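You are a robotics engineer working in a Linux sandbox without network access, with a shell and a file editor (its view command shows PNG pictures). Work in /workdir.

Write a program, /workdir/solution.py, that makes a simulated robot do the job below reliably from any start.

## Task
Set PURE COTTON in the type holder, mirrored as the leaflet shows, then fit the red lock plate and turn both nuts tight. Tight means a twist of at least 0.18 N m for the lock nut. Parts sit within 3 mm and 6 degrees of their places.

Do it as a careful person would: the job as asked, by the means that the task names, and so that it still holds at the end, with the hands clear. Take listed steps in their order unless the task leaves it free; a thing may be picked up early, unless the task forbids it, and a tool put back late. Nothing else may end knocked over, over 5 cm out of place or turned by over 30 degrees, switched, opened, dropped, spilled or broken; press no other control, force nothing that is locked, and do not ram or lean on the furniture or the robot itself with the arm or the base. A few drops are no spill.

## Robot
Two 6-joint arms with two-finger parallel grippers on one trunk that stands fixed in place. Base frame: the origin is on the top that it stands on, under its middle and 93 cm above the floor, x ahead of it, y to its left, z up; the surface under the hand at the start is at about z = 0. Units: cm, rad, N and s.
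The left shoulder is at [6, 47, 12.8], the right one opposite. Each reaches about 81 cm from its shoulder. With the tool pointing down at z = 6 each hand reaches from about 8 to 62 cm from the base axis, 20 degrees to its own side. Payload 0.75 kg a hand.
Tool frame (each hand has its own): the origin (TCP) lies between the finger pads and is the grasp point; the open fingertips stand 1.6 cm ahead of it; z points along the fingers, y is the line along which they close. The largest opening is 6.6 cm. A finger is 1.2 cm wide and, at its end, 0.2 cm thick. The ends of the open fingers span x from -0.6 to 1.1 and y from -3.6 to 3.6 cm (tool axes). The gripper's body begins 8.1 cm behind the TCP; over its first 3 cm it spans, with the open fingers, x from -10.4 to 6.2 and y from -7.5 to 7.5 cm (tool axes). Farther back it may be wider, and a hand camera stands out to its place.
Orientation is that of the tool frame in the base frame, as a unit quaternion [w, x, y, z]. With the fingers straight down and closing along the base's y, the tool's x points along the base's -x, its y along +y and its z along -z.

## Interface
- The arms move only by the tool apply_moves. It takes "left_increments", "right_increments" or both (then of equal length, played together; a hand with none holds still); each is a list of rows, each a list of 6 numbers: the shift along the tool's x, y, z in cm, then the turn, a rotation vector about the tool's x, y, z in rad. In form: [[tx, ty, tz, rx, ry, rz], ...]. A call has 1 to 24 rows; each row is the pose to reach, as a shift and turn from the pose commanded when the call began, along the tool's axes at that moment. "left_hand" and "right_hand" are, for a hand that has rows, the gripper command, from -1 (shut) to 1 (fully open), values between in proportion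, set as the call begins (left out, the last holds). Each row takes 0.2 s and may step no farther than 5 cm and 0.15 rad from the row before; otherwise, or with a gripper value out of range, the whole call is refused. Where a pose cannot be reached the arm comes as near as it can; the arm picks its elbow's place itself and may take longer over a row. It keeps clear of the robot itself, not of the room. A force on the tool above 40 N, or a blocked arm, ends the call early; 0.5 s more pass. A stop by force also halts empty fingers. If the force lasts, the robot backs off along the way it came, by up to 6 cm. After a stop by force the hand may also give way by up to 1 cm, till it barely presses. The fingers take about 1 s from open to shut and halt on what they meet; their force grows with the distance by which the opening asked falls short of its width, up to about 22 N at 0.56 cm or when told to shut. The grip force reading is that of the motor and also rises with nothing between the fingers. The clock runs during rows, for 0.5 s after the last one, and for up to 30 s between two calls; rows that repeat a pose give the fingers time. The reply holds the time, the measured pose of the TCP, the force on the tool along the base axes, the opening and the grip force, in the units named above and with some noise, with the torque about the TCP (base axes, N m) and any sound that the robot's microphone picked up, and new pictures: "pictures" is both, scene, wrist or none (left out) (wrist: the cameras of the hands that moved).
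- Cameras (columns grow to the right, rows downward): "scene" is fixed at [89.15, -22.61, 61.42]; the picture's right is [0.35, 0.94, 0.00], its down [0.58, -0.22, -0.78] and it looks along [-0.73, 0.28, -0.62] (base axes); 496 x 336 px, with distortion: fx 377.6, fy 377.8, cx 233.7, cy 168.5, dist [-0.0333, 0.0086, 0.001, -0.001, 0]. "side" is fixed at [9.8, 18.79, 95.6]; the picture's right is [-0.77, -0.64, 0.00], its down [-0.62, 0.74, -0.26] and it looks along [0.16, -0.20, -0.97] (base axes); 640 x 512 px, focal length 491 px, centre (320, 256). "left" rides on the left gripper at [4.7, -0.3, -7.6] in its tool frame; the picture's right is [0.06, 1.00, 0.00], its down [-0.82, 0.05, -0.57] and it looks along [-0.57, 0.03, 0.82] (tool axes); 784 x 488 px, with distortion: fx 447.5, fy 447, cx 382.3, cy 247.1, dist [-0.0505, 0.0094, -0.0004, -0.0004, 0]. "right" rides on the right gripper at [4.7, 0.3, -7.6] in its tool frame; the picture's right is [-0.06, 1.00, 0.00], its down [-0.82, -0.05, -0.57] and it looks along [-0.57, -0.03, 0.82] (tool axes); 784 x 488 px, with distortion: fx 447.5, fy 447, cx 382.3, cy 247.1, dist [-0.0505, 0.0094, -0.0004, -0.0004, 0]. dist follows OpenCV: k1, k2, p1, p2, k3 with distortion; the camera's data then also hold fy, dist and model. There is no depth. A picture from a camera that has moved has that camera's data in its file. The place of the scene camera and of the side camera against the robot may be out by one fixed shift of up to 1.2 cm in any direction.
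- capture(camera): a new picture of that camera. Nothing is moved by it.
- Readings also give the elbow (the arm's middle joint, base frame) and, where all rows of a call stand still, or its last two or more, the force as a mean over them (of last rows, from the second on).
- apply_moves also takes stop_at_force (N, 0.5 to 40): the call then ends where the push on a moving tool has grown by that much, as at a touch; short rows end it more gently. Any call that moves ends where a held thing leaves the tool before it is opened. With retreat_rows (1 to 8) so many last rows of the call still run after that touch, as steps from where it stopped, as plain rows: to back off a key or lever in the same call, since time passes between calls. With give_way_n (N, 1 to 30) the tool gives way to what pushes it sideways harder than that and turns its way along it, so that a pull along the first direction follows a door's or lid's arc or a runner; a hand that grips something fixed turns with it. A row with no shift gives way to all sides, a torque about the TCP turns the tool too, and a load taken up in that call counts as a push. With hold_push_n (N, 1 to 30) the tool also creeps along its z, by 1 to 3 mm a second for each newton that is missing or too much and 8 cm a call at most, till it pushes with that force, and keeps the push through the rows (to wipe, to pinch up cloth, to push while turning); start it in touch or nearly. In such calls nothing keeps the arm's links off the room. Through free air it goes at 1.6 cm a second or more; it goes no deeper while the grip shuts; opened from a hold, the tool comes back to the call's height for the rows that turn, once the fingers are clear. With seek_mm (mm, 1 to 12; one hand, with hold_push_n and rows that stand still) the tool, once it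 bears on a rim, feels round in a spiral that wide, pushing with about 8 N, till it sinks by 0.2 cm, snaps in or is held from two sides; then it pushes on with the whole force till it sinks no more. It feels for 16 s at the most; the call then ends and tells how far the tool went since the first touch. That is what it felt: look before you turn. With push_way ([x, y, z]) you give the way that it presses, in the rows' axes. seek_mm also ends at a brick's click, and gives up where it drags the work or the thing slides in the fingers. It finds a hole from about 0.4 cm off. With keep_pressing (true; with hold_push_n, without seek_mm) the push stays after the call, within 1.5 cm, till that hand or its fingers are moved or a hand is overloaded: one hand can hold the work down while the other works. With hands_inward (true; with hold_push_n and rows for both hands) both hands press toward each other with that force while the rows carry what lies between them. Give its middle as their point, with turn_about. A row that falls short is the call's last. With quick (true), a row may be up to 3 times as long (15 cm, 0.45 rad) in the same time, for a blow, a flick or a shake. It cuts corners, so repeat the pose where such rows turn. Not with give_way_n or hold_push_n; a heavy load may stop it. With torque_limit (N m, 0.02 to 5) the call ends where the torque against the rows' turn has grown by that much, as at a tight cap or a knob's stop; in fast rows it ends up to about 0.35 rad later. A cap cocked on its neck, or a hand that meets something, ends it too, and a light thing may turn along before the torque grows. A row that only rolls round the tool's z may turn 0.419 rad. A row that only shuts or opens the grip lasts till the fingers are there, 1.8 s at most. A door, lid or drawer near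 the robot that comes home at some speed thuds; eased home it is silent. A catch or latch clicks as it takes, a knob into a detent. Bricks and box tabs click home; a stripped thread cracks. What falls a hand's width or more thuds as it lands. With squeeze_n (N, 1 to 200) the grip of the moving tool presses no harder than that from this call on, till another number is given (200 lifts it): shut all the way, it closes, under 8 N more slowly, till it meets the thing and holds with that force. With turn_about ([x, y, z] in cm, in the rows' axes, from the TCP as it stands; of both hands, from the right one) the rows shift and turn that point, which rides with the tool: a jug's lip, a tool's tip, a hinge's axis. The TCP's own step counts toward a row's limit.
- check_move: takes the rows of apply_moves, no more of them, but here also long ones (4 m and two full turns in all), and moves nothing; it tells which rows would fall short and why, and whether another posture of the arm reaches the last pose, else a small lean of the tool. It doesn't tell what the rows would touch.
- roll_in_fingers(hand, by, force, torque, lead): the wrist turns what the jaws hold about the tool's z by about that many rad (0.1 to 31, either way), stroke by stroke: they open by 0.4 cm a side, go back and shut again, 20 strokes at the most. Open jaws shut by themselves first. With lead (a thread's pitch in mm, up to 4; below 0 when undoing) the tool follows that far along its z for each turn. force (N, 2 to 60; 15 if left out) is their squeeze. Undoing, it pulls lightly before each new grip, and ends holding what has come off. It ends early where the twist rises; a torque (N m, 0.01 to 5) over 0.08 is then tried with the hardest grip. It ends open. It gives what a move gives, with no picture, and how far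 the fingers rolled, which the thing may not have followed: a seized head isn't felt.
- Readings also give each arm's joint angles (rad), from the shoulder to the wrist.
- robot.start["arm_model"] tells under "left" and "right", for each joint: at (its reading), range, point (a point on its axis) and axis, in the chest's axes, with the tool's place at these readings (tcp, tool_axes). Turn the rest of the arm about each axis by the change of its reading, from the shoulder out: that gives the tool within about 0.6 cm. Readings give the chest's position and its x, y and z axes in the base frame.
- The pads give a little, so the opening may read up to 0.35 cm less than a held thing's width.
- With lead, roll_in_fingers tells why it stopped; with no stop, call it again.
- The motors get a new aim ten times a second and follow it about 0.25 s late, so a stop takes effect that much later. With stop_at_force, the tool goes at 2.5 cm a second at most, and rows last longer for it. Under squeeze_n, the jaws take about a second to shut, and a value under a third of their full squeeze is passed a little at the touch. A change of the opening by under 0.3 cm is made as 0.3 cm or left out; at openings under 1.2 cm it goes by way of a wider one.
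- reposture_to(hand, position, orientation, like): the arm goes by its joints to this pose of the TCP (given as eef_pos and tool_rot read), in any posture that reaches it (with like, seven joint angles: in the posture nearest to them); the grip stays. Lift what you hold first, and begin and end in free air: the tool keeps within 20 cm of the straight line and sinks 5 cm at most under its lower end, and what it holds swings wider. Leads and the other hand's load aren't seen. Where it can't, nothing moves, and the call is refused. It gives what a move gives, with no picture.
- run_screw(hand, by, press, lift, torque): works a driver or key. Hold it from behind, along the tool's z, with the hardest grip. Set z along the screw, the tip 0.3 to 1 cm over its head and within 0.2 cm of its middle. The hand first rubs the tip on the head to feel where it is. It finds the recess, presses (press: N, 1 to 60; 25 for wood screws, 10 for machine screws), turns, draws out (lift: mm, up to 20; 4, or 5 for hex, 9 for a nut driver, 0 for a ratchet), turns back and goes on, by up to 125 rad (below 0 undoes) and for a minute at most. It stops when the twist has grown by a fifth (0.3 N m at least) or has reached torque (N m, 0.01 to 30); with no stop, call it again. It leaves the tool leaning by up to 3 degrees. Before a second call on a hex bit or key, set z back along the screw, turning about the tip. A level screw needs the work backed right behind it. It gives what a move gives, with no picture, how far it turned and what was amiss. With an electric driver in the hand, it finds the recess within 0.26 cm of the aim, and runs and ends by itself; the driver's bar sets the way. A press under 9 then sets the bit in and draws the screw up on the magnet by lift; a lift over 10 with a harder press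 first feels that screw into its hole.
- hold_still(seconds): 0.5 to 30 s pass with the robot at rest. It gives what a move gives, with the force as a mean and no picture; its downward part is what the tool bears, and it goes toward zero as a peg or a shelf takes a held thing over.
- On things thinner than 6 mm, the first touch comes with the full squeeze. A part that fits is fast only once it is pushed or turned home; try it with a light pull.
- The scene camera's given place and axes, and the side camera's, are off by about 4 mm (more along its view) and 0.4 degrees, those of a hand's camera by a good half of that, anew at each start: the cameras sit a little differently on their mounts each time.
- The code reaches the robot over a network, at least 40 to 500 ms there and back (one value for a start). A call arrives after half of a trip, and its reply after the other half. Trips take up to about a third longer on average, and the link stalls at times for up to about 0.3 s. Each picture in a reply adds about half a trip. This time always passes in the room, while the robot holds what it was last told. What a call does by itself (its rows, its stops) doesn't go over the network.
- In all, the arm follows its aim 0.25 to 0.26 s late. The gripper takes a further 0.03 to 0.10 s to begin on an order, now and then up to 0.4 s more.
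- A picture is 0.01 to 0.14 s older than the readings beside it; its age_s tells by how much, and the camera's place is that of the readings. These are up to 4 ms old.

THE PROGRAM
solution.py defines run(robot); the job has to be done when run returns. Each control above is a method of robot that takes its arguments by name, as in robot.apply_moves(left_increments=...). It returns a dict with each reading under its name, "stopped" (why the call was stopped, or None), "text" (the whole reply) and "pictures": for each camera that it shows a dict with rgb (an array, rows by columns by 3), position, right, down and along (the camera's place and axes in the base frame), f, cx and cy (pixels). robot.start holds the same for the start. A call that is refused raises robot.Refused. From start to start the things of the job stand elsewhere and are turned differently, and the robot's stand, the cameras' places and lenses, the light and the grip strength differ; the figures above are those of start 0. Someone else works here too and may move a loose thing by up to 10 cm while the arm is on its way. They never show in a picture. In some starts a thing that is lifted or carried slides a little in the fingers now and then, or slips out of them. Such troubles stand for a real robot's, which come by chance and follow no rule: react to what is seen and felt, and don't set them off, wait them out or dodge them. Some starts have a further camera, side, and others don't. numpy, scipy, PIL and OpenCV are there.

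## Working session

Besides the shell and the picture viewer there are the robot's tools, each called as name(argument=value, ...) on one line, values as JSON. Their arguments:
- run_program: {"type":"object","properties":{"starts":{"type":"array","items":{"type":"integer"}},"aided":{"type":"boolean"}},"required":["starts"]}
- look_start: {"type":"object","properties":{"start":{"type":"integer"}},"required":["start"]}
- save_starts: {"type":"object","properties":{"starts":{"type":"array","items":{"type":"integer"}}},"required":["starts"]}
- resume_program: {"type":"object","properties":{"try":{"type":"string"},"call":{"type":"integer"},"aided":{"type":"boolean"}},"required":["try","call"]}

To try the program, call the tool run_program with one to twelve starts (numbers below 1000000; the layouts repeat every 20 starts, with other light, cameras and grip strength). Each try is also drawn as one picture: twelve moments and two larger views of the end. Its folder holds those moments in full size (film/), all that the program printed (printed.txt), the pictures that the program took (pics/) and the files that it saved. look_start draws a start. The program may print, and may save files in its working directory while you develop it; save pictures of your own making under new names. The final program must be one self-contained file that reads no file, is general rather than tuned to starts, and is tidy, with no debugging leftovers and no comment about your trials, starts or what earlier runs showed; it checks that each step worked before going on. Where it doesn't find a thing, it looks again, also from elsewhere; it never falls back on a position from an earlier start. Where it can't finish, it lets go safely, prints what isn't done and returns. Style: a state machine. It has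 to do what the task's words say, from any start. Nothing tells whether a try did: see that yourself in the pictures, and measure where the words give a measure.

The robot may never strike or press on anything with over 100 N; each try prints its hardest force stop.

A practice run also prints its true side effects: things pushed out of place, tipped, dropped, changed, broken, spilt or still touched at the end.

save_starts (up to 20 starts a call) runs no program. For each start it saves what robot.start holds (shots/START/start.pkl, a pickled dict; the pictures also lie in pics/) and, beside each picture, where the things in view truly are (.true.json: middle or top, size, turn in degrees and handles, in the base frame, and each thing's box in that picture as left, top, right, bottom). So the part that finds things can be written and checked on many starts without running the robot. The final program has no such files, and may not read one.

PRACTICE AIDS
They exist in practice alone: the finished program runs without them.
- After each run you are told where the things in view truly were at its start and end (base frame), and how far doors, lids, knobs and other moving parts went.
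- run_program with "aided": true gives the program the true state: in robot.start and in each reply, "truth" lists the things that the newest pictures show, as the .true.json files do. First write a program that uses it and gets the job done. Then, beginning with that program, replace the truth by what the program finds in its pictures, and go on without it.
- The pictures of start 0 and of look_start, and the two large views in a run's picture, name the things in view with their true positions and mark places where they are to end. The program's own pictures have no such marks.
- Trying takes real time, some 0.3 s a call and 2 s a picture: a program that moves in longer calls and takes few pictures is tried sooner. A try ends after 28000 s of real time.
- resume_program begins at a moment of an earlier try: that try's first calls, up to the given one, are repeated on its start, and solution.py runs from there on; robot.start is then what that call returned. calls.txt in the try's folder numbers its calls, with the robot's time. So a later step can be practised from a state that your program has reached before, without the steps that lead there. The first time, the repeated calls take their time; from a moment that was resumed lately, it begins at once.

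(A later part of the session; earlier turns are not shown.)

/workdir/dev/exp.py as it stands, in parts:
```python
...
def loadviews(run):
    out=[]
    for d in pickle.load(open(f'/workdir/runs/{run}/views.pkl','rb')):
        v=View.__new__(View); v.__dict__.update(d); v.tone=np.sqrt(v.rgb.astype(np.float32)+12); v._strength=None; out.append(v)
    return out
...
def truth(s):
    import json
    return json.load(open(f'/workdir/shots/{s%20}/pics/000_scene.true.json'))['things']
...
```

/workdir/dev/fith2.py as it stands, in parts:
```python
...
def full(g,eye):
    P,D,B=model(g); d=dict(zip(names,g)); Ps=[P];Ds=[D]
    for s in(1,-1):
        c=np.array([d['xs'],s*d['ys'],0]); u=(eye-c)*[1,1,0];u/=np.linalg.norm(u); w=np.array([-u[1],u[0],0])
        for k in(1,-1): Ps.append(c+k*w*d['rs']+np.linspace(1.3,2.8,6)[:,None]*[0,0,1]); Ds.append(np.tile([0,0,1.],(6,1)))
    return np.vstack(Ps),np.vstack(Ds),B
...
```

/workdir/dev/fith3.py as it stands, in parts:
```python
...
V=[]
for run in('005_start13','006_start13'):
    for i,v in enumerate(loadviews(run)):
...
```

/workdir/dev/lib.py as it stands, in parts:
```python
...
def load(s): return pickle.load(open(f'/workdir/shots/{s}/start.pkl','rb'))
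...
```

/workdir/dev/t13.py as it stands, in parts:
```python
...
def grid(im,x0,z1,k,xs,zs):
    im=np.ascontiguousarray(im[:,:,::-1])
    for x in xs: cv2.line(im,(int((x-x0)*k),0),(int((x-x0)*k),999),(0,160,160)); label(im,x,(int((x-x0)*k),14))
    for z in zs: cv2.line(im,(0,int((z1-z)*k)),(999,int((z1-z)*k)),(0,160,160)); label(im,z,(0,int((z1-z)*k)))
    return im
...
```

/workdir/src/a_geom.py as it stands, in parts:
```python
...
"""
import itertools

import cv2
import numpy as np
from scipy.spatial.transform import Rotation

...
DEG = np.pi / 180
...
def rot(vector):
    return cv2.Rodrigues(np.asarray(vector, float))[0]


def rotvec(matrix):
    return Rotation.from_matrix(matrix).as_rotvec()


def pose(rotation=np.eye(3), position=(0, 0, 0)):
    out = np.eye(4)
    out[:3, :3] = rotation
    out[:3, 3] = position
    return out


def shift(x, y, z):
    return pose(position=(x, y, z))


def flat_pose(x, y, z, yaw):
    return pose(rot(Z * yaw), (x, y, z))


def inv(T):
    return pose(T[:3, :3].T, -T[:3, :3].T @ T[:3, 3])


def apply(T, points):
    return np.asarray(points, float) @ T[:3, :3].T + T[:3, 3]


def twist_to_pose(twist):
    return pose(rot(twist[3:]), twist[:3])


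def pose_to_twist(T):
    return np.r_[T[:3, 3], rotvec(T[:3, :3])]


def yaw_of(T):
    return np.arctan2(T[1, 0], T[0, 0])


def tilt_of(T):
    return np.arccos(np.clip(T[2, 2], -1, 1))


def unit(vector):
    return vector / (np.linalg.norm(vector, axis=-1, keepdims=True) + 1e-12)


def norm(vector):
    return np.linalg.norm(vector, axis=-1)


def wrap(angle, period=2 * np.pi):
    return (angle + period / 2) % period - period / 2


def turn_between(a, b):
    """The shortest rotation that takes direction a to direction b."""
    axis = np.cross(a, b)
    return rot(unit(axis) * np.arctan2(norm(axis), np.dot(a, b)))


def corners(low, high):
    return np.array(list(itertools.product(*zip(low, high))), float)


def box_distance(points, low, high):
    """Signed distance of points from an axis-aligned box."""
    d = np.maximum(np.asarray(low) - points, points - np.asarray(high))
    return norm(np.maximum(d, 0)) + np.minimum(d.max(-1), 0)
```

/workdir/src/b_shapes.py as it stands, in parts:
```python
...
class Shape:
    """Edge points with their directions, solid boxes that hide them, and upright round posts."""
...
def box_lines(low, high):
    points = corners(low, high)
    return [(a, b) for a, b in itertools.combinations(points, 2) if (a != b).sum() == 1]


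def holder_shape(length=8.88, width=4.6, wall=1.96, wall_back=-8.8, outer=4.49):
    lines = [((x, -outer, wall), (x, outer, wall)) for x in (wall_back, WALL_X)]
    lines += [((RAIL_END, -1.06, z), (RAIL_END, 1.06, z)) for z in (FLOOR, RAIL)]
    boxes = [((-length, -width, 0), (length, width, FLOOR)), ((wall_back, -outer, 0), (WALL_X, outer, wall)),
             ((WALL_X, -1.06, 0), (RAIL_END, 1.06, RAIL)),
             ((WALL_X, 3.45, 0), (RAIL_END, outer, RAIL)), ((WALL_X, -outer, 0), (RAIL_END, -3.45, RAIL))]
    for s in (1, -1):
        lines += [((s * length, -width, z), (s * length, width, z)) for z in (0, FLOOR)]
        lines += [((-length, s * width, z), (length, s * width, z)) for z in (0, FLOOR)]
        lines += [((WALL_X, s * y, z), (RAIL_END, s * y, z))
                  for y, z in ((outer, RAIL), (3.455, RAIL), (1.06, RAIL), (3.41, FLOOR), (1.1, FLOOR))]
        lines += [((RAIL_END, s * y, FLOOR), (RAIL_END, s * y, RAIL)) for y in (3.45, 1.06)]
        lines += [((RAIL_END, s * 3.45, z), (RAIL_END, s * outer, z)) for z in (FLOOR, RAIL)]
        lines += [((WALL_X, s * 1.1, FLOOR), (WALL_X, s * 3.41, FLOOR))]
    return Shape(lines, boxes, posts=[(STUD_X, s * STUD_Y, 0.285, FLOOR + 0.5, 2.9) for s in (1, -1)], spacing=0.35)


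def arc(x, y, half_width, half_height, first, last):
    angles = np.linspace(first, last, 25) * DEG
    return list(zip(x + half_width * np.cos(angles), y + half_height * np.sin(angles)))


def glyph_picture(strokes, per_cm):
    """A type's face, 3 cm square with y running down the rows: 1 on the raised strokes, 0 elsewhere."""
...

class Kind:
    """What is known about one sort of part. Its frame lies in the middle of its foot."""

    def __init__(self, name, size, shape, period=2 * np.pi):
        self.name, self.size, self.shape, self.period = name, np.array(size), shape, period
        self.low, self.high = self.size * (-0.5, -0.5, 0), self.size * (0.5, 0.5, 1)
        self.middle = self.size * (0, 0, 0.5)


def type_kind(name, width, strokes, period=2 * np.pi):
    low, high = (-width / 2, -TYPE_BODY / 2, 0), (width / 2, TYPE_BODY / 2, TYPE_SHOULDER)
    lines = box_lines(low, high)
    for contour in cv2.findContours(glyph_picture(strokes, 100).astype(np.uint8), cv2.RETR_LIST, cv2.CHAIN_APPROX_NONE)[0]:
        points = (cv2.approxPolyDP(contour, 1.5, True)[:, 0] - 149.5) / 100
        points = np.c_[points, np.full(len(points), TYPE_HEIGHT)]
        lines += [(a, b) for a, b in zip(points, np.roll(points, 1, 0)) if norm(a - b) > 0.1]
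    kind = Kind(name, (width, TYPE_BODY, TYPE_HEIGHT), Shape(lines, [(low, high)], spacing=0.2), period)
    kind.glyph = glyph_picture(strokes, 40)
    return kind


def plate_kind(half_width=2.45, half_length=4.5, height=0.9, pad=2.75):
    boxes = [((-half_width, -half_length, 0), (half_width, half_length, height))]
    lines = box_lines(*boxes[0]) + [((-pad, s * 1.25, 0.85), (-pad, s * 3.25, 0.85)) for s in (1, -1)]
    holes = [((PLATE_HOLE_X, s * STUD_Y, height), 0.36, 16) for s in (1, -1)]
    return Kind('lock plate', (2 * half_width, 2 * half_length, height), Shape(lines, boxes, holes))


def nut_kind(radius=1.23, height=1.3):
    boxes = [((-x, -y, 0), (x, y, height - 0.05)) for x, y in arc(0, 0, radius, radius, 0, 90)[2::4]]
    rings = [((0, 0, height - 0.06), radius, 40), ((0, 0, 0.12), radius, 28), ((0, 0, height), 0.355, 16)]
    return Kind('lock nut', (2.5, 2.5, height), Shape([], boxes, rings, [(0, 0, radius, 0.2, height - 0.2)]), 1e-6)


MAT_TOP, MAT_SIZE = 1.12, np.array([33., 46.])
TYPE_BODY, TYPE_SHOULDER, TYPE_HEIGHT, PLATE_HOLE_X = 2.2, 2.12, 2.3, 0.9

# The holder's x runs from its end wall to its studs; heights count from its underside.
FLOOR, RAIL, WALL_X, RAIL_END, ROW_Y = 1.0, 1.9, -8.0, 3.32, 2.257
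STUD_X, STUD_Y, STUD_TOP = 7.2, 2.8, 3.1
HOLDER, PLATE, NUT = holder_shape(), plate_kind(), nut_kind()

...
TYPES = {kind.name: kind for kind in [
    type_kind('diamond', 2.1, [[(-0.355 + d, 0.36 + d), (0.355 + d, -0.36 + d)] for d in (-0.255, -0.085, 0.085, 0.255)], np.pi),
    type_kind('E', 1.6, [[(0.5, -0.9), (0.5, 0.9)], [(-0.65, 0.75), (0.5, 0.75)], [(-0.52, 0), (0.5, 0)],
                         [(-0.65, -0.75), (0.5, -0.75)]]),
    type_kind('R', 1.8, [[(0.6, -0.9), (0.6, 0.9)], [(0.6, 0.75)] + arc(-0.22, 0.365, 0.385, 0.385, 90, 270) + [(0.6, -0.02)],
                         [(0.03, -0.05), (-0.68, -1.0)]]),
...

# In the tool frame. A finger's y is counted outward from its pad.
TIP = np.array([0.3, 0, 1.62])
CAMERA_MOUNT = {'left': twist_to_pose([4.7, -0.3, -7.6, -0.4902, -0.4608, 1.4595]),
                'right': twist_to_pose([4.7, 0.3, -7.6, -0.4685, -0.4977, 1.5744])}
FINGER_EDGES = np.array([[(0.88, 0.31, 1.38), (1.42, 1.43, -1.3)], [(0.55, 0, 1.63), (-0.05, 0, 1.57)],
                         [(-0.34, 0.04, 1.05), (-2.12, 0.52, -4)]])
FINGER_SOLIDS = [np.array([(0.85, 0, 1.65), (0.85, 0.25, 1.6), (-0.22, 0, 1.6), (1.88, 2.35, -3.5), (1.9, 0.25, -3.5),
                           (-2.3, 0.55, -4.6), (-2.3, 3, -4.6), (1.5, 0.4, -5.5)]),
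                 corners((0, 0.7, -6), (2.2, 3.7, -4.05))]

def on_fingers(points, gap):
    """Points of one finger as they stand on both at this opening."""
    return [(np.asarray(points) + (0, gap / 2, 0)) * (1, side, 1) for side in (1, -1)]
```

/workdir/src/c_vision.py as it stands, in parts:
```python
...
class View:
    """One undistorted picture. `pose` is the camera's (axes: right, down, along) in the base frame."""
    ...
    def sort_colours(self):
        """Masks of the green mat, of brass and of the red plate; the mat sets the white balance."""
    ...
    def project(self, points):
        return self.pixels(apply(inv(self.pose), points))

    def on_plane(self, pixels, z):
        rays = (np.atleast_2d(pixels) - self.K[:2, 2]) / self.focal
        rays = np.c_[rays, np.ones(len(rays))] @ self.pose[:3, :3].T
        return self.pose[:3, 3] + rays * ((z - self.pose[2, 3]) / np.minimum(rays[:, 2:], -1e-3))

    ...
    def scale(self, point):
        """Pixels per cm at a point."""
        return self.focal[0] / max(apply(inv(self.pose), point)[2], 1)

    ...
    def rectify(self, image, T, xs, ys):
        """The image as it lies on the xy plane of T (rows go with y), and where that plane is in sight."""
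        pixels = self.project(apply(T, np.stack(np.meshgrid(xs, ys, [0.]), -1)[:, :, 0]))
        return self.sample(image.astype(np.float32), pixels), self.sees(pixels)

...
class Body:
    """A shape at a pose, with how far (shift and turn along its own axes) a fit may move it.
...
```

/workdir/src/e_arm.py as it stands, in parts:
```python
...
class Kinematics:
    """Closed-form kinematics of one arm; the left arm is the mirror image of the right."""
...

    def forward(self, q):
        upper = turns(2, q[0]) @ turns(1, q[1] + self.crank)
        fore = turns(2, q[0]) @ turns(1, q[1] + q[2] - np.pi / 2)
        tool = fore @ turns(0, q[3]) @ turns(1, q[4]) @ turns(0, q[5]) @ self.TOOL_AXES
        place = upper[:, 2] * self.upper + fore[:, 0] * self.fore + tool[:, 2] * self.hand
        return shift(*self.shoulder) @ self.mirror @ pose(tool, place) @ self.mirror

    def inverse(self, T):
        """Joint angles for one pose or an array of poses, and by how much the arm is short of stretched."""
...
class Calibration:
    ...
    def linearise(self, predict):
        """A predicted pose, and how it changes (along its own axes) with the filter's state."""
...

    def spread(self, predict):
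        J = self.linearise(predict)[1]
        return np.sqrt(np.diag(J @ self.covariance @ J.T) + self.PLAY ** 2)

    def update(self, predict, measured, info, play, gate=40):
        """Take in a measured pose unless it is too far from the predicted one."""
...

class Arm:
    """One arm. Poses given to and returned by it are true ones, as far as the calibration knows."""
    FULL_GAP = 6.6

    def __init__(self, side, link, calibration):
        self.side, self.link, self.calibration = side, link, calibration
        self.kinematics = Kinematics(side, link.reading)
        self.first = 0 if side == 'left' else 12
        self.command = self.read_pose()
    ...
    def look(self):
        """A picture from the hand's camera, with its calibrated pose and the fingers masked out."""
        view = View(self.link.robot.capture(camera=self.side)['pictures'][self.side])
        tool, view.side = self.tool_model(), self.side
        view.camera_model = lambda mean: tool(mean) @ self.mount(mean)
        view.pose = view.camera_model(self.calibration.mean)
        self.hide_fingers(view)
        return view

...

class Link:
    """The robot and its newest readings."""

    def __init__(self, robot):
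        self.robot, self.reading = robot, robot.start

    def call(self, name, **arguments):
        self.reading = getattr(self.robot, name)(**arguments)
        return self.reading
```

View /workdir/shots/17/pics/000_scene.png

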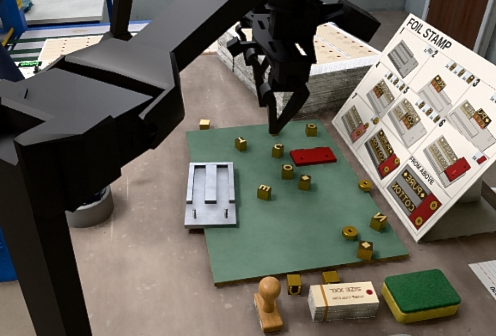

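```bash
cd /workdir; python3 - <<'EOF'
s=open('src/a_geom.py').read()
s=s.replace('''    out = np.eye(4)
    out[:3, :3] = rotation
    out[:3, 3] = position
    return out
''','''    """One pose, or an array of poses from arrays of rotations or positions."""
    out = np.zeros(np.broadcast_shapes(np.shape(rotation)[:-2], np.shape(position)[:-1]) + (4, 4))
    out[..., :3, :3], out[..., :3, 3], out[..., 3, 3] = rotation, position, 1
    return out
''')
s=s.replace('''def inv(T):
    return pose(T[:3, :3].T, -T[:3, :3].T @ T[:3, 3])
''','''def inv(T):
    return np.linalg.inv(T)
''')
s=s.replace('''def twist_to_pose''','''def carry(poses, points):
    """The points as they stand at each of an array of poses."""
    return points @ np.swapaxes(poses[..., :3, :3], -1, -2) + poses[..., None, :3, 3]


def twist_to_pose''')
s=s.replace('''def turn_between''','''def angle_between(a, b):
    return np.arccos(np.clip((unit(a) * unit(b)).sum(-1), -1, 1))


def turn_between''')
s=s.replace('''def box_distance''','''def grid(*steps):
    return np.array(list(itertools.product(*steps)), float)


def box_distance''')
s=s.replace("return np.array(list(itertools.product(*zip(low, high))), float)","return grid(*zip(low, high))")
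s=s.replace("import itertools\n\nimport cv2\nimport numpy as np\n","import collections\nimport itertools\n\nimport cv2\nimport numpy as np\nfrom scipy.optimize import least_squares\n")
open('src/a_geom.py','w').write(s)

s=open('src/b_shapes.py').read()
old=s[s.index("class Kind:"):s.index("MAT_TOP, MAT_SIZE")]
new='''class Kind:
    """What is known about one sort of part. Its frame lies in the middle of its foot.

    It looks the same after a turn by `period`. The fingers may close along any of `closings`, but only
    along the first `fitting` of them to put it in its place; their tips go `depth` beyond its middle.
    """

    def __init__(self, name, size, shape, hull, closings, fitting=1, depth=0., period=2 * np.pi):
        self.name, self.size, self.shape, self.hull = name, np.array(size), shape, hull
        self.closings, self.fitting, self.depth, self.period = closings, fitting, depth, period
        self.middle = self.size * (0, 0, 0.5)
        self.turns = [pose(rot(Z * angle)) for angle in np.arange(0, 2 * np.pi - 0.01, period)]


def block_kind(size):
    """A type whose face has not been seen."""
    low, high = np.multiply(size, (-0.5, -0.5, 0)), np.multiply(size, (0.5, 0.5, 1))
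    return Kind('type', size, Shape(box_lines(low, high), [(low, high)], spacing=0.2), corners(low, high), [X, Y, Z], 0)


def type_kind(name, width, strokes, period=2 * np.pi):
    low, high = (-width / 2, -TYPE_BODY / 2, 0), (width / 2, TYPE_BODY / 2, TYPE_SHOULDER)
    lines, hull = box_lines(low, high), [corners(low, high)]
    for contour in cv2.findContours(glyph_picture(strokes, 100).astype(np.uint8), cv2.RETR_LIST, cv2.CHAIN_APPROX_NONE)[0]:
        points = (cv2.approxPolyDP(contour, 1.5, True)[:, 0] - 149.5) / 100
        points = np.c_[points, np.full(len(points), TYPE_HEIGHT)]
        lines += [(a, b) for a, b in zip(points, np.roll(points, 1, 0)) if norm(a - b) > 0.1]
        hull.append(points)
    shape = Shape(lines, [(low, high)], spacing=0.2)
    kind = Kind(name, (width, TYPE_BODY, TYPE_HEIGHT), shape, np.vstack(hull), [Y, X, Z], period=period)
    kind.glyph = glyph_picture(strokes, 40)
    return kind


def plate_kind(half_width=2.45, half_length=4.5, height=0.9, pad=2.75):
    box = (-half_width, -half_length, 0), (half_width, half_length, height)
    lines = box_lines(*box) + [((-pad, s * 1.25, 0.85), (-pad, s * 3.25, 0.85)) for s in (1, -1)]
    holes = [((PLATE_HOLE_X, s * STUD_Y, height), 0.36, 16) for s in (1, -1)]
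    return Kind('lock plate', (2 * half_width, 2 * half_length, height), Shape(lines, [box], holes), corners(*box), [X], depth=0.1)


def nut_kind(radius=1.23, height=1.3):
    boxes = [((-x, -y, 0), (x, y, height - 0.05)) for x, y in arc(0, 0, radius, radius, 0, 90)[2::4]]
    rings = [((0, 0, height - 0.06), radius, 40), ((0, 0, 0.12), radius, 28), ((0, 0, height), 0.355, 16)]
    shape = Shape([], boxes, rings, [(0, 0, radius, 0.2, height - 0.2)])
    hull = np.array([(x, y, z) for x, y in arc(0, 0, radius, radius, 0, 360) for z in (0.04, height - 0.04)])
    closings = [rot(Z * angle * DEG) @ X for angle in range(0, 180, 20)]
    return Kind('lock nut', (2.5, 2.5, height), shape, hull, closings, len(closings), 0.25, 30 * DEG)


'''
s=s.replace(old,new)
s=s.replace("HOLDER, PLATE, NUT = holder_shape(), plate_kind(), nut_kind()","HOLDER_SIZE = np.array([17.76, 9.2])\nHOLDER, PLATE, NUT, BLOCK = holder_shape(), plate_kind(), nut_kind(), block_kind((2.05, 2.05, 2.15))")
s=s.replace("def holder_shape(length=8.88, width=4.6, wall=1.96, wall_back=-8.8, outer=4.49):\n","def holder_shape(wall=1.96, wall_back=-8.8, outer=4.49):\n    length, width = HOLDER_SIZE / 2\n")
s=s.replace("\n\n\n# In the tool frame. A finger","\n\n# In the tool frame. A finger")
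s=s.replace('''

def on_fingers''','''# Points on the fingers, and on the side of the hand's body that faces the work.
FINGER_POINTS = np.array([np.add(tip, t * np.subtract(root, tip)) for t in (0, 0.1, 0.22, 0.4, 0.6, 0.8, 1) for tip, root in [
    ((0.85, 0, 1.62), (1.9, 0.25, -3.5)), ((0.85, 0.25, 1.62), (1.9, 2.35, -3.5)),
    ((-0.25, 0, 1.62), (-2.1, 0.5, -3.5)), ((-0.25, 0.25, 1.62), (-2.1, 2.5, -3.5))]])
BODY_POINTS = np.vstack([grid((-2.2, 0, 2.2), (-5.5, -2.8, 2.8, 5.5), [-4.2]), grid((-2, 2), np.linspace(-7.5, 7.5, 7), [-7.1]),
                         grid((4.4, 6.4), (-1.5, 1.5), [-7]), grid((-10.4,), (-2.5, 0, 2.5), (-9.5, -13)),
                         grid((-7.6,), (-2.5, 0, 2.5), [-8.7]), grid((-4.8,), (-2.5, 0, 2.5), [-7.9]),
                         grid((-4, 4), (-4, 4), (-12, -20))])


def on_fingers''')
open('src/b_shapes.py','w').write(s)
EOF
cat > src/d_find.py <<'EOF'
# ---------------------------------------------------------------- finding things in pictures

class Part:
    """A loose part. It is not `sure` while only a patch of its colour has been seen."""

    def __init__(self, kind, T, sure=True, distance=0.):
        self.kind, self.pose, self.sure, self.distance = kind, T, sure, distance
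        self.hidden_faces = []

    @property
    def centre(self):
        return apply(self.pose, self.kind.middle)

    @property
    def hull(self):
        return apply(self.pose, self.kind.hull)

    @property
    def upright(self):
        return self.sure and self.kind.fitting > 0 and tilt_of(self.pose) < 6 * DEG


GROUND = np.arange(0, 70, 0.25), np.arange(-42, 42, 0.25)
GROUND_POINTS = np.stack(np.meshgrid(*GROUND, [0.]), -1)[:, :, 0]


def beyond_mat(mat, points):
    """How far points lie outside the mat's edge; negative on the mat."""
    return box_distance(apply(inv(mat), points)[..., :2], -MAT_SIZE / 2, MAT_SIZE / 2)


def best_rectangle(evidence, size, yaws, z):
    """The rectangle on the ground with most evidence inside and least around it: (score, pose)."""
    steps = np.arange(-int(2 * norm(size)) - 6, int(2 * norm(size)) + 7) / 4
    spots = np.stack(np.meshgrid(steps, steps), -1)
    best = -1, None
    for yaw in yaws:
        outside = box_distance(spots @ rot(Z * yaw)[:2, :2], -size / 2, size / 2)
        kernel = np.clip(-4 * outside, -1, 1) * (outside < 1.5)
        score = cv2.filter2D(evidence.astype(np.float32), -1, kernel / abs(kernel).sum(), borderType=cv2.BORDER_CONSTANT)
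        at = np.unravel_index(score.argmax(), score.shape)
        if score[at] > best[0]:
            best = score[at], flat_pose(*GROUND_POINTS[at][:2], z, yaw)
    return best


def find_mat(views):
    green, seen = np.moveaxis([view.rectify(view.green, shift(0, 0, MAT_TOP), *GROUND) for view in views], 1, 0)
    share = (green * seen).sum(0) / np.maximum(seen.sum(0), 1)
    evidence = (np.minimum(3 * share, 1.5) - 0.5) * seen.any(0)
    score, mat = best_rectangle(evidence, MAT_SIZE, np.arange(-12, 13) * DEG, 0)
    return mat if score > 0.25 else None


def find_holder(view, mat):
    """The holder's rough pose, which may be half a turn out, as the grey rectangle on the mat."""
    evidence = np.where(view.green, -1., np.where(view.brass | view.red, 0.4, 1))
    evidence, seen = view.rectify(evidence, shift(0, 0, MAT_TOP + FLOOR), *GROUND)
    on_mat = np.clip(-beyond_mat(mat, GROUND_POINTS) / 2, 0, 1)
    evidence = np.where(evidence > 0, evidence * on_mat, 2 * evidence) * seen
    score, holder = best_rectangle(evidence, HOLDER_SIZE + 0.6, np.arange(0, 180, 3) * DEG, MAT_TOP)
    return holder if score > 0.5 else None


class Glyphs:
    """Every type's face in every turn, to be matched with pictures of a plane at ten pixels a cm."""
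    HALF = 13

    def __init__(self):
        steps = np.arange(-self.HALF, self.HALF + 1) / 10
        spots = np.stack(np.meshgrid(steps, steps), -1)
        self.entries = [(kind, yaw) for kind in TYPES.values() for yaw in np.arange(0, kind.period - 0.01, 7.5 * DEG)]
        masks, faces = [], []
        for kind, yaw in self.entries:
            own = spots @ rot(Z * yaw)[:2, :2]
            mask = (abs(own) < kind.size[:2] / 2 - 0.05).all(-1)
            face = cv2.remap(cv2.GaussianBlur(kind.glyph, (0, 0), 2.5), np.float32(own * 40 + 59.5), None, cv2.INTER_LINEAR)
            masks.append(mask.ravel() / np.sqrt(mask.sum()))
            faces.append(unit(((face - face[mask].mean()) * mask).ravel()))
        self.masks, self.faces = np.float32(masks).T, np.float32(faces).T

    def read(self, view, plane, half_extent):
        """Faces that lie in the plane this near to its origin, best first: (score, kind, the type's pose)."""
        xs, ys = (np.arange(-count, count + 1) / 10 for count in np.int32(np.multiply(half_extent, 10)) + self.HALF)
        grey = cv2.GaussianBlur(view.grey, (0, 0), view.scale(plane[:3, 3]) / 30)
        grey, brass = view.rectify(grey, plane, xs, ys)[0], np.multiply(*view.rectify(view.yellow > 0.2, plane, xs, ys))
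        inner = slice(self.HALF, -self.HALF)
        spots = np.argwhere(cv2.blur(brass, (13, 13))[inner, inner] > 0.85)
        if not len(spots):
            return []
        windows = np.lib.stride_tricks.sliding_window_view(grey - grey.mean(), (2 * self.HALF + 1,) * 2)
        patches = windows[spots[:, 0], spots[:, 1]].reshape(len(spots), -1)
        contrast = patches ** 2 @ np.float32(self.masks > 0) - (patches @ self.masks) ** 2
        scores = patches @ self.faces / np.sqrt(np.maximum(contrast, 0) + 3000)
        best, found = scores.max(1), []
        while best.max() > 0.55:
            at = best.argmax()
            kind, yaw = self.entries[scores[at].argmax()]
            row, column = spots[at] + self.HALF
            found.append((best[at], kind, plane @ flat_pose(xs[column], ys[row], -TYPE_HEIGHT, yaw)))
            best[norm(spots - spots[at]) < 15] = 0
        return found


GLYPHS = Glyphs()
ON_LEVEL = np.array([0.4, 0.4, 0.1, 0.01, 0.01, 0.12])


def fitted(view, kind, T, spread=ON_LEVEL, reaches=(6, 4, 3, 2), cover=()):
    body = Body(kind.shape, T, spread)
    fit(view, [body], reaches, cover)
    return body


def filled(view, kind, T):
    """How much of the part's silhouette has its colour; nothing if too little of it is in sight."""
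    shadow = view.shadow(apply(T, kind.hull))
    seen = shadow & view.clear
    return (view.red if kind is PLATE else view.yellow > 0.25)[seen].mean() if seen.sum() > 0.75 * shadow.sum() else 0


def patches_of(view, mask):
    """The mask's connected patches that could be parts: (own mask, middle pixel, area in square cm)."""
    mask = cv2.morphologyEx(np.uint8(mask & view.clear), cv2.MORPH_OPEN, np.ones((3, 3)))
    count, labels, stats, middles = cv2.connectedComponentsWithStats(mask)
    for k in range(1, count):
        area = stats[k, cv2.CC_STAT_AREA] / view.scale(view.on_plane(middles[k], MAT_TOP + 1)[0]) ** 2
        if 2 < area < 90 and stats[k, cv2.CC_STAT_AREA] > 150:
            patch = labels == k
            if ((view.yellow > 0.6) | view.red)[patch].mean() > 0.2:
                yield patch, middles[k], area


def resting_point(view, pixel, mat, height):
    """The point that a pixel shows, taking it to be this high over the mat or the table."""
    point = view.on_plane(pixel, MAT_TOP + height)[0]
    return point if beyond_mat(mat, point) < 0 else view.on_plane(pixel, height)[0]


def within_bounds(mat, point):
    own = apply(inv(mat), point)[:2]
    return (own > -MAT_SIZE / 2 - (12, 8)).all() and (own < MAT_SIZE / 2 + (3, 12)).all()


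def find_types(view, mat, patch):
    footprint = view.on_plane(np.argwhere(patch)[::5, ::-1], MAT_TOP + TYPE_HEIGHT)
    low, high = footprint.min(0), footprint.max(0)
    for _, kind, T in GLYPHS.read(view, shift(*(low + high) / 2), np.clip((high - low)[:2] / 2 - 0.4, 0.2, 6)):
        if beyond_mat(mat, T[:3, 3]) < 0.3:
            options = [T, T @ pose(rot(Z * np.pi / 2))] if kind is TYPES['diamond'] else [T]
            body = max((fitted(view, kind, option, reaches=(3, 2, 2)) for option in options), key=lambda b: b.score)
            if body.score > 0.5 and filled(view, kind, body.pose) > 0.85:
                yield Part(kind, body.pose)


def find_flat(view, mat, kind, patch, middle):
    """The nut or the plate if that, lying flat, is what the patch shows."""
    point = resting_point(view, middle, mat, kind.middle[2])
    starts = [shift(*point - kind.middle)]
    if kind is PLATE:
        _, sides, angle = cv2.minAreaRect(np.float32(view.on_plane(np.argwhere(patch)[::3, ::-1], point[2])[:, :2]))
        yaw = angle * DEG + (sides[0] > sides[1]) * np.pi / 2
        starts = [starts[0] @ pose(rot(Z * (yaw + turn))) for turn in (0, np.pi)]
    spread = ON_LEVEL * (1, 1, 1, 1, 1, kind is PLATE)
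    body = max((fitted(view, kind, T, spread, (10, 6, 3, 2)) for T in starts), key=lambda b: b.score)
    shadow = view.shadow(apply(body.pose, kind.hull)) & view.clear
    if body.score > 0.5 and filled(view, kind, body.pose) > 0.85 and (shadow & patch).sum() > 0.8 * (shadow | patch).sum():
        return Part(kind, body.pose)


def uncovered(view, parts):
    """The pixels that none of these parts fills."""
    free = np.ones(view.clear.shape, bool)
    for part in parts:
        free &= ~view.shadow(part.hull, 1 + 0.22 * view.scale(part.centre))
    return free


def find_parts(view, mat, known):
    """The parts in the picture besides the known ones; what does not lie as usual comes back unsure."""
    def patches(mask):
        return [p for p in patches_of(view, mask) if within_bounds(mat, view.on_plane(p[1], 1.1)[0])]

    free = uncovered(view, known)
    found = [part for patch, _, _ in patches(view.brass & free) for part in find_types(view, mat, patch)]
    for kind, vague, mask, least in ((NUT, BLOCK, view.brass & uncovered(view, found), 2.5), (PLATE, PLATE, view.red, 10)):
        for patch, middle, area in patches(mask & free):
            if area > least:
                rough = shift(*resting_point(view, middle, mat, vague.middle[2]) - vague.middle)
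                found.append(find_flat(view, mat, kind, patch, middle) or Part(vague, rough, sure=False))
    for part in found:
        part.distance = norm(part.centre - view.pose[:3, 3])
    return found


class Outline:
    """How far a patch reaches in each direction of a picture, and where nothing cuts it off."""
    WAYS = np.array(arc(0, 0, 1, 1, 0, 360)[:-1])

    def __init__(self, view, patch, free):
        points = np.argwhere(patch)[:, ::-1]
        along = points @ self.WAYS.T
        beyond = np.clip(np.int32(points[along.argmax(0)] + 4 * self.WAYS), 0, view.size - 1)
        self.view, self.reach, self.middle = view, along.max(0) + 0.3, points.mean(0)
        self.whole = (free & view.clear)[beyond[:, 1], beyond[:, 0]]

    def miss(self, points, slip=(0, 0)):
        """By how many cm the silhouette of the points (or of arrays of them) reaches farther than this."""
        reach = ((self.view.project(points) + slip) @ self.WAYS.T).max(-2)
        return (reach - self.reach) * self.whole / self.view.scale(points.reshape(-1, 3).mean(0))


def outline_at(view, point, colour, known):
    """The outline of the patch of that colour that is nearest to a point, if there is one near it."""
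    free = uncovered(view, known)
    aim = view.project(point)
    patch, middle, _ = min(patches_of(view, colour & free), key=lambda p: norm(p[1] - aim), default=(None, aim + 1e4, 0))
    return Outline(view, patch, free) if norm(middle - aim) < 2.5 * view.scale(point) else None


def meeting_point(outlines):
    """The point nearest to the lines of sight through the outlines' middles."""
    eyes = np.array([o.view.pose[:3, 3] for o in outlines])
    rays = unit(np.array([o.view.on_plane(o.middle, 0)[0] for o in outlines]) - eyes)
    across = np.eye(3) - rays[:, :, None] * rays[:, None]
    return np.linalg.lstsq(across.sum(0), np.einsum('nij,nj->i', across, eyes), rcond=None)[0]


def fit_outlines(kind, outlines):
    """The part that best fills the outlines, and its mean miss in cm. A block's size is fitted too."""
    centre, hull = meeting_point(outlines), kind.hull - kind.middle
    starts = pose(Rotation.random(1500, random_state=1).as_matrix(), centre)
    cost = sum(o.miss(carry(starts, hull)).var(-1) for o in outlines)

    def misses(x, start):
        points = apply(start @ twist_to_pose(x[:6]), hull * (1 + x[6:9] * (kind is BLOCK)))
        slips = x[9:].reshape(-1, 2)
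        return np.concatenate([o.miss(points, slip) / 0.05 for o, slip in zip(outlines, slips)] + [x[6:9] / 0.06, x[9:] / 2])

    results = [(least_squares(misses, np.zeros(9 + 2 * len(outlines)), args=(start,), loss='soft_l1', diff_step=None,
                              x_scale='jac', max_nfev=25), start) for start in starts[np.argsort(cost)[:8]]]
    result, start = min(results, key=lambda r: r[0].cost)
    if kind is BLOCK:
        kind = block_kind(kind.size * (1 + result.x[6:9]))
    miss = 0.05 * abs(result.fun[:24 * len(outlines)]).sum() / max(sum(o.whole.sum() for o in outlines), 1)
    return Part(kind, start @ twist_to_pose(result.x[:6]) @ shift(*-kind.middle)), miss


def levelled(part):
    """The part with the axis that is nearly upright made quite upright, if it has one."""
    axes = np.vstack([part.pose[:3, :3].T, -part.pose[:3, :3].T])
    up = axes[axes[:, 2].argmax()]
    if up[2] > np.cos(9 * DEG):
        part.pose = pose(turn_between(up, Z) @ part.pose[:3, :3], part.centre) @ shift(*-part.kind.middle)
    return part


def read_block(block, views):
    """The type that a block is, if a view shows its face; else the block, with the faces that none shows."""
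    best = 0.68, None, None
    block.hidden_faces = []
    for k, sign in itertools.product(range(3), (1, -1)):
        normal = sign * np.eye(3)[k]
        along = np.eye(3)[k - 1]
        plane = block.pose @ pose(np.c_[along, np.cross(normal, along), normal], block.kind.middle + normal * (block.kind.size[k] / 2 + 0.08))
        facing = [view for view in views if angle_between(plane[:3, 2], view.pose[:3, 3] - plane[:3, 3]) < 68 * DEG]
        if not facing:
            block.hidden_faces.append(normal)
        for view in facing:
            for score, kind, T in GLYPHS.read(view, plane, (0.4, 0.4))[:1]:
                yaw = yaw_of(inv(plane) @ T)
                if score > best[0] and abs(wrap(yaw, np.pi / 2)) < 17 * DEG:
                    best = score, kind, T @ pose(rot(-Z * wrap(yaw, np.pi / 2)))
    return block if best[1] is None else Part(*best[1:])


def identify(colour, outlines):
    """What part, lying in any way, these outlines from different sides show; None if it is none."""
    part, miss = min((fit_outlines(kind, outlines) for kind in ([PLATE] if colour is PLATE else [BLOCK, NUT])), key=lambda r: r[1])
    if miss > 0.11 or (colour is BLOCK and not (part.kind is NUT or 1.35 < part.kind.size.min() < part.kind.size.max() < 2.65)):
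        return None
    views = [o.view for o in outlines]
    if part.kind in (NUT, PLATE):
        flips = [pose(rot(axis * np.pi), part.kind.middle) @ shift(*-part.kind.middle) for axis in (0 * X, X, Y, Z)]
        options = [part.pose @ flip for flip in flips if (part.pose @ flip)[2, 2] >= 0]
        spread = np.array([0.2, 0.2, 0.2, 0.03, 0.03, 0.03])
        part.pose = max(options, key=lambda T: sum(fitted(view, part.kind, T, spread).score for view in views))
        return levelled(part)
    return read_block(levelled(part), views)


EOF
python3 - <<'EOF'
s=open('/workdir/src/e_arm.py').read()
s=s.replace('''    def forward(self, q):
        upper''','''    def forward(self, q):
        q = np.moveaxis(q, -1, 0)
        upper''')
s=s.replace("place = upper[:, 2] * self.upper + fore[:, 0] * self.fore + tool[:, 2] * self.hand","place = upper[..., 2] * self.upper + fore[..., 0] * self.fore + tool[..., 2] * self.hand")
s=s.replace('''    def spread(self, predict):
        J = self.linearise(predict)[1]
        return np.sqrt(np.diag(J @ self.covariance @ J.T) + self.PLAY ** 2)
''','''    def doubt(self, predict):
        """The covariance of a predicted pose."""
        J = self.linearise(predict)[1]
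        return J @ self.covariance @ J.T + np.diag(self.PLAY ** 2)
''')
i=s.index("class Arm:"); j=s.index("class Link:")
s=s[:i]+'''class Trouble(Exception):
    """A step did not go as it should."""


class Arm:
    """One arm. Poses given to and returned by it are true ones, as far as the calibration knows.

    `load` is the part that it holds, with its pose in the tool frame.
    """
    FULL_GAP = 6.6

    def __init__(self, side, link, calibration):
        self.side, self.link, self.calibration = side, link, calibration
        self.kinematics = Kinematics(side, link.reading)
        self.first = 0 if side == 'left' else 12
        self.command = self.read_pose()
        self.load = None
        self.calibrated = False

    def read(self, name):
        return self.link.reading[f'{self.side}_{name}']

    def read_pose(self):
        w, x, y, z = self.read('tool_rot')
        return pose(Rotation.from_quat([x, y, z, w]).as_matrix(), self.read('eef_pos'))

    @property
    def joints(self):
        return self.kinematics.inverse(self.command)[0]

    @property
    def offsets(self):
        return self.calibration.mean[self.first:self.first + 6]

    @property
    def gap(self):
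        return self.read('finger_gap')

    def mount(self, mean=None):
        mean = self.calibration.mean if mean is None else mean
        return CAMERA_MOUNT[self.side] @ twist_to_pose(mean[self.first + 6:self.first + 12])

    def tool_model(self):
        """The tool's present true pose as a function of the calibration's state."""
        q = self.kinematics.inverse(self.read_pose())[0]
        return lambda mean: self.kinematics.forward(q + mean[self.first:self.first + 6])

    @property
    def tool(self):
        return self.tool_model()(self.calibration.mean)

    @property
    def carried(self):
        return Part(self.load.kind, self.tool @ self.load.pose)

    def joints_for(self, T):
        return self.kinematics.inverse(T)[0] - self.offsets

    def can_reach(self, T, slack=1.0):
        q, left = self.kinematics.inverse(T)
        q = q - self.offsets
        low, high = self.kinematics.limits.T
        return (left > slack) & (q > low + 0.13).all(-1) & (q < high - 0.13).all(-1) & (q[..., 4] > 0.3) & (abs(q[..., 3]) < 1.7)

    def effort(self, T):
        """Roughly the seconds that it takes to get to a pose."""
        return (abs(self.joints_for(T) - self.joints) * (2.5, 2.5, 2, 1.4, 1.4, 1.4)).max(-1)

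    def path(self, stations, step):
        """Commanded poses that take the joints through these stations in steps that a row can make."""
        out = []
        for a, b in zip(stations, stations[1:]):
            for count in range(1, 200):
                poses = self.kinematics.forward(np.linspace(a, b, count + 1))
                steps = inv(poses[:-1]) @ poses[1:]
                if norm(steps[:, :3, 3]).max() <= step and norm(rotvec(steps[:, :3, :3])).max() <= 0.14:
                    break
            out += list(poses[1:])
        return out

    def play(self, poses, opening=None, **options):
        """Send commanded poses (as they would be read); returns why the arm stopped early, if it did."""
        if opening is not None:
            options[f'{self.side}_hand'] = float(np.clip(2 * opening / self.FULL_GAP - 1, -1, 1))
        stopped = None
        for first in range(0, len(poses), 24):
            batch = poses[first:first + 24]
            options[f'{self.side}_increments'] = [pose_to_twist(inv(self.command) @ T).tolist() for T in batch]
            reply = self.link.call('apply_moves', **options)
            stopped = reply['stopped'] or ('out of reach' if 'out of reach' in reply['text'] else None)
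            self.command = self.read_pose() if stopped else batch[-1]
            if stopped:
                break
        if self.load and self.gap < 1.2:
            raise Trouble(f'the {self.load.kind.name} slipped out of the {self.side} hand')
        return stopped

    def follow(self, stations, step=4., **options):
        poses = self.path([self.joints] + list(stations), step)
        stopped = self.play(poses + poses[-1:], **options)
        if stopped:
            raise Trouble(f'the {self.side} arm was stopped: {stopped}')

    def nudge(self, target, step=0.5, **options):
        """Move the command by as much as the tool is off the target, but never upward.

        The shoulder sticks when it has to turn back, and the elbow then throws the tool sideways.
        """
        here, there = self.read_pose(), self.kinematics.forward(self.joints_for(target))
        by = there[:3, 3] - here[:3, 3]
        by[2] = min(by[2], 0)
        goal = pose(there[:3, :3] @ here[:3, :3].T @ self.command[:3, :3], self.command[:3, 3] + by)
        self.follow([self.kinematics.inverse(goal)[0]], step, **options)

    def lift(self, by, **options):
        """Go straight along `by`, first putting the command as far ahead of the tool as it was behind."""
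        here = self.read_pose()
        lag = (here[:3, 3] - self.command[:3, 3]) * (here[2, 3] > self.command[2, 3])
        first = shift(*lag * (1, 1, 2)) @ self.command
        self.follow(self.kinematics.inverse(np.array([first, shift(*by) @ first]))[0], 2., **options)

    def roll(self, by, rate, sink=0., **options):
        """Turn the last joint alone, at `rate` a row."""
        shares = np.linspace(0, 1, int(np.ceil(abs(by) / rate)) + 1)[1:]
        poses = [self.command @ pose(rot(Z * by * share), Z * sink * share) for share in shares]
        return self.play(poses + poses[-1:], **options)

    def grip(self, opening, rows=3):
        self.play([self.command] * rows, opening)

    def look(self):
        """A picture from the hand's camera, with its calibrated pose and the fingers masked out."""
        view = View(self.link.robot.capture(camera=self.side)['pictures'][self.side])
        tool = self.tool_model()
        view.camera_model = lambda mean: tool(mean) @ self.mount(mean)
        view.pose = view.camera_model(self.calibration.mean)
        for solid in FINGER_SOLIDS:
            for points in on_fingers(solid, self.gap):
                view.clear &= ~view.shadow(apply(self.tool, points), 4)
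        return view

    def calibrate_mount(self, picture):
        """Find where the camera sits from the outline of the open fingers."""
        view = View(picture)
        fingers = Body(Shape([line for lines in on_fingers(FINGER_EDGES, self.gap) for line in lines], spacing=0.15), np.eye(4))
        view.pose = self.mount()
        doubt = np.diag(self.calibration.PER_ARM[6:] ** 2)
        best = 0, None, None
        for offset in np.vstack([np.zeros(3), corners((-0.22,) * 3, (0.22,) * 3)]):
            mount, info = fit(view, [fingers], (20, 12, 7, 4, 2), doubt=doubt, start=view.pose @ shift(*offset))
            if fingers.score > best[0]:
                best = fingers.score, mount, info
        return best[0] > 0.7 and self.calibration.update(self.mount, best[1], best[2], [0.02, 0.02, 0.03, 0.002, 0.002, 0.002])


'''+s[j:]
open('/workdir/src/e_arm.py','w').write(s)
EOF
cat > dev/t21.py <<'EOF'
from exp import *
def lv(run):
    vs=loadviews(run)
    for v in vs: v.clear=v.clear>0; v.sort_colours()
    return vs
for s in range(20):
    st_=load(s); t=time.time(); m=find_mat([View(p) for p in st_['pictures'].values()]); print(s,m[:2,3],yaw_of(m)/DEG,'%.1f'%(time.time()-t),end='; ')
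print()
mat=shift(32.3,-4.3,0); TT=truth(13)
for i,v in enumerate(lv('005_start13')):
    t=time.time(); P=find_parts(v,mat,[]); dt=time.time()-t
    out=[]
    for p in P:
        n=min(TT,key=lambda t:norm(p.centre[:2]-t['centre'][:2]))
        out.append(f"{p.kind.name if p.sure else '?'}:{n['name'].replace('letter ','')[:6]}:{norm(p.centre[:2]-n['centre'][:2]):.1f}:{wrap(yaw_of(p.pose)-n['yaw']*DEG,p.kind.period)/DEG:.0f}")
    H=find_holder(v,mat)
    print(i,v.tag,'%.2f'%dt,out,None if H is None else (H[:2,3],round(yaw_of(H)/DEG)))
EOF
cd dev; python3 t21.py
```

```text
0 [30.25 -4.  ] 0.0 0.4; 1 [37.75  1.  ] 0.0 0.3; 2 [38.75  0.75] 0.0 0.3; 3 [37.25  0.25] 0.0 0.4; 4 [38.    1.25] 0.0 0.3; 5 [32.   -4.25] 0.0 0.3; 6 [36.5  1.5] 0.0 0.3; 7 [32.75 -4.25] 0.0 0.3; 8 [31.5  -4.25] 0.0 0.3; 9 [36.5  0.5] 0.0 0.3; 10 [32.5  -4.25] 0.0 0.3; 11 [38.    0.25] 0.0 0.3; 12 [36.25  0.  ] 0.0 0.3; 13 [33.  -4.5] 0.0 0.3; 14 [37.25  1.  ] 0.0 0.3; 15 [32.75 -4.25] 0.0 0.3; 16 [37.75  0.75] 0.0 0.3; 17 [37.75  0.5 ] 0.0 0.3; 18 [36.    0.75] 0.0 0.3; 19 [31.5 -4. ] 0.0 0.3; 
0 cal 0.07 ['C:c type:1.2:-2', 'T:t type:1.4:-2', 'lock nut:lock n:1.4:4', '?:o type:2.0:2'] (array([26.25, -3.  ]), 144)
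1 cal 0.09 ['E:e type:0.8:-2', 'P:p type:0.2:-2', '?:diamon:3.4:-13', '?:n type:0.5:151', '?:o type:2.6:2', 'lock plate:lock p:0.3:-2'] (array([25.25, -2.25]), 147)
2 cal 0.12 ['E:e type:0.7:-2', 'U:u type:0.6:-1', 'R:r type:0.8:-1', 'T:t type:2.1:-81', 'T:t type:0.9:-1', 'lock nut:lock n:0.7:5', '?:lock p:2.2:90'] (array([25.25, -2.25]), 147)
3 cal 0.05 ['diamond:diamon:0.4:-1', 'C:c type:0.2:-1', '?:lock p:2.3:90'] (array([25.25, -2.25]), 147)
4 cal 0.04 ['diamond:diamon:0.7:-0'] (array([24.75, -2.  ]), 147)
5 cal 0.03 ['U:u type:0.5:-1', '?:diamon:0.3:-39'] (array([25.25, -2.  ]), 147)
6 cal 0.03 ['E:e type:0.6:-1', 'diamond:diamon:0.7:-0'] (array([26.  , -3.25]), 147)
7 cal 0.05 ['C:c type:0.3:-1', 'T:t type:0.6:-0', '?:p type:0.7:55', 'lock nut:lock n:0.3:4'] (array([25.25, -2.25]), 147)
8 diamond type 0.04 ['T:t type:0.2:0', 'diamond:diamon:0.3:-0'] None
9 diamond type 0.01 ['T:t type:0.3:0'] None
10 letter o type 0.06 ['O:o type:0.3:1', '?:o type:2.6:2', '?:lock n:0.1:-146', '?:c type:0.3:-103', '?:lock p:2.7:90'] None
11 letter o type 0.03 ['O:o type:0.3:0', '?:lock p:0.3:90'] None
12 letter t type 0.03 ['C:c type:0.2:-1', '?:diamon:0.8:-39', 'lock nut:lock n:0.1:4'] None
13 letter t type 0.00 [] None
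14 letter c type 0.04 ['lock nut:lock n:0.2:4', '?:p type:0.8:55', 'lock plate:lock p:0.4:-0'] None
15 letter c type 0.04 ['C:c type:0.4:1', '?:o type:0.2:2', 'lock nut:lock n:0.4:4'] None
16 lock plate 0.05 ['O:o type:0.3:-0', 'C:c type:0.5:-1', 'lock nut:lock n:0.4:4', 'lock plate:lock p:0.3:-0'] None
17 lock plate 0.04 ['P:p type:0.3:-0', '?:o type:0.8:2', '?:c type:0.5:-103', 'lock plate:lock p:0.2:-0'] None
18 lock plate 0.07 ['O:o type:0.1:0', 'P:p type:0.2:-1', 'N:n type:0.3:-0', 'lock nut:lock n:0.4:5', 'lock plate:lock p:0.9:-0'] None
19 lock plate 0.10 ['O:o type:0.1:1', 'P:p type:0.3:-1', 'N:n type:0.4:0', 'lock nut:lock n:0.5:5', '?:o type:8.3:114', 'lock plate:lock p:0.9:-1'] None
20 lock plate 0.09 ['O:o type:0.2:-13', 'P:p type:0.3:-1', '?:n type:0.3:151', 'lock nut:lock n:0.5:5', '?:o type:10.1:114', '?:lock p:1.1:90'] None
21 lock nut 0.04 ['O:o type:0.3:0', '?:c type:0.3:-103', 'lock nut:lock n:0.5:4'] None
22 lock nut 0.04 ['C:c type:0.4:0', 'lock nut:lock n:0.3:4', 'lock plate:lock p:1.4:179'] None
23 lock nut 0.03 ['O:o type:0.2:1', 'lock nut:lock n:0.3:4'] None
24 lock nut 0.05 ['?:o type:1.2:2', 'lock nut:lock n:0.4:4', '?:c type:0.4:-103', '?:lock p:2.3:90'] None
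25 lock nut 0.06 ['C:c type:0.4:-4', 'O:o type:0.2:0', 'lock nut:lock n:0.2:4', '?:n type:1.3:151', '?:lock p:1.7:90'] None
26 letter e type 0.01 ['E:e type:0.3:-0'] (array([25.75, -2.25]), 147)
27 letter e type 0.02 ['E:e type:0.3:-1', 'R:r type:0.3:-1'] None
28 letter r type 0.04 ['R:r type:0.2:-0', 'E:e type:0.3:-1', 'U:u type:0.2:-1', '?:diamon:0.4:-13'] None
29 letter r type 0.04 ['T:t type:0.3:-0', '?:e type:0.1:-88', '?:t type:7.9:-159'] None
30 letter u type 0.01 ['U:u type:0.3:0'] None
31 letter u type 0.03 ['U:u type:0.3:0', '?:r type:0.6:12', '?:t type:1.0:-159'] None
32 letter p type 0.04 ['P:p type:0.4:-0', '?:n type:0.7:151', '?:u type:1.2:-150', '?:lock p:1.5:90'] None
33 letter p type 0.02 ['N:n type:0.4:0'] None
34 diamond type 0.05 ['?:o type:5.6:114', '?:diamon:0.5:-13', '?:o type:0.7:114'] None
35 diamond type 0.06 ['?:diamon:5.1:-13', '?:diamon:0.4:-13', '?:t type:8.3:-159', '?:r type:0.5:12'] None
36 diamond type 0.04 ['?:diamon:5.7:-13', '?:o type:8.1:114', '?:diamon:0.4:-13', '?:diamon:9.3:-13'] None
37 diamond type 0.06 ['U:u type:0.4:-0', 'R:r type:0.4:-1', 'E:e type:0.4:-0', '?:diamon:2.7:-13', '?:diamon:9.1:-13', '?:t type:0.7:-159'] None
38 diamond type 0.05 ['?:t type:8.0:-159', '?:diamon:0.4:-13', '?:o type:10.0:114'] None
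39 letter n type 0.02 ['N:n type:0.4:0', '?:lock n:4.6:-175', '?:p type:5.8:55'] None
40 letter n type 0.03 ['N:n type:0.5:1', 'P:p type:0.6:-0'] None
41 letter t type 0.02 ['T:t type:0.2:-0', 'R:r type:0.2:0', 'E:e type:0.3:-1'] None
42 letter t type 0.03 ['?:diamon:9.5:-13'] None
43 letter o type 0.03 ['O:o type:0.3:-0', '?:o type:8.4:114', 'lock nut:lock n:0.3:5'] None
44 letter o type 0.04 ['O:o type:0.3:-0', '?:o type:7.8:114', 'lock nut:lock n:0.4:5', '?:diamon:1.4:-13', '?:u type:0.7:-150'] None
45 lock nut 0.03 ['N:n type:0.4:0', '?:o type:0.7:114', 'lock nut:lock n:0.3:5'] None
46 lock nut 0.08 ['N:n type:0.5:0', '?:o type:7.6:114', 'lock nut:lock n:0.3:5', '?:o type:0.9:114'] None
47 lock nut 0.08 ['O:o type:0.4:-0', 'lock nut:lock n:0.4:5', '?:o type:8.6:114'] None
48 lock nut 0.08 ['O:o type:0.4:1', 'lock nut:lock n:0.5:5', '?:u type:0.5:-150', '?:p type:0.4:55', '?:lock p:0.5:90'] None
49 lock nut 0.18 ['C:o type:0.2:115', 'lock nut:lock n:0.4:5', '?:o type:8.8:114'] None
50 gripper 0.29 ['P:p type:0.4:-1', 'N:n type:0.4:-1', 'E:e type:0.6:-1', 'R:r type:0.8:-1', 'U:u type:0.5:2', 'T:o type:1.3:-59', '?:lock n:0.9:-175', '?:o type:8.5:114'] (array([24.75, -3.  ]), 150)
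51 gripper 0.16 ['P:p type:0.4:0', 'N:n type:0.5:-0', 'E:e type:0.7:-4', 'R:r type:0.9:-1', 'U:u type:0.6:2', 'O:o type:0.6:-10', 'lock nut:lock n:0.5:5', '?:diamon:0.9:-13', '?:o type:9.2:114'] (array([24.75, -2.75]), 150)
```

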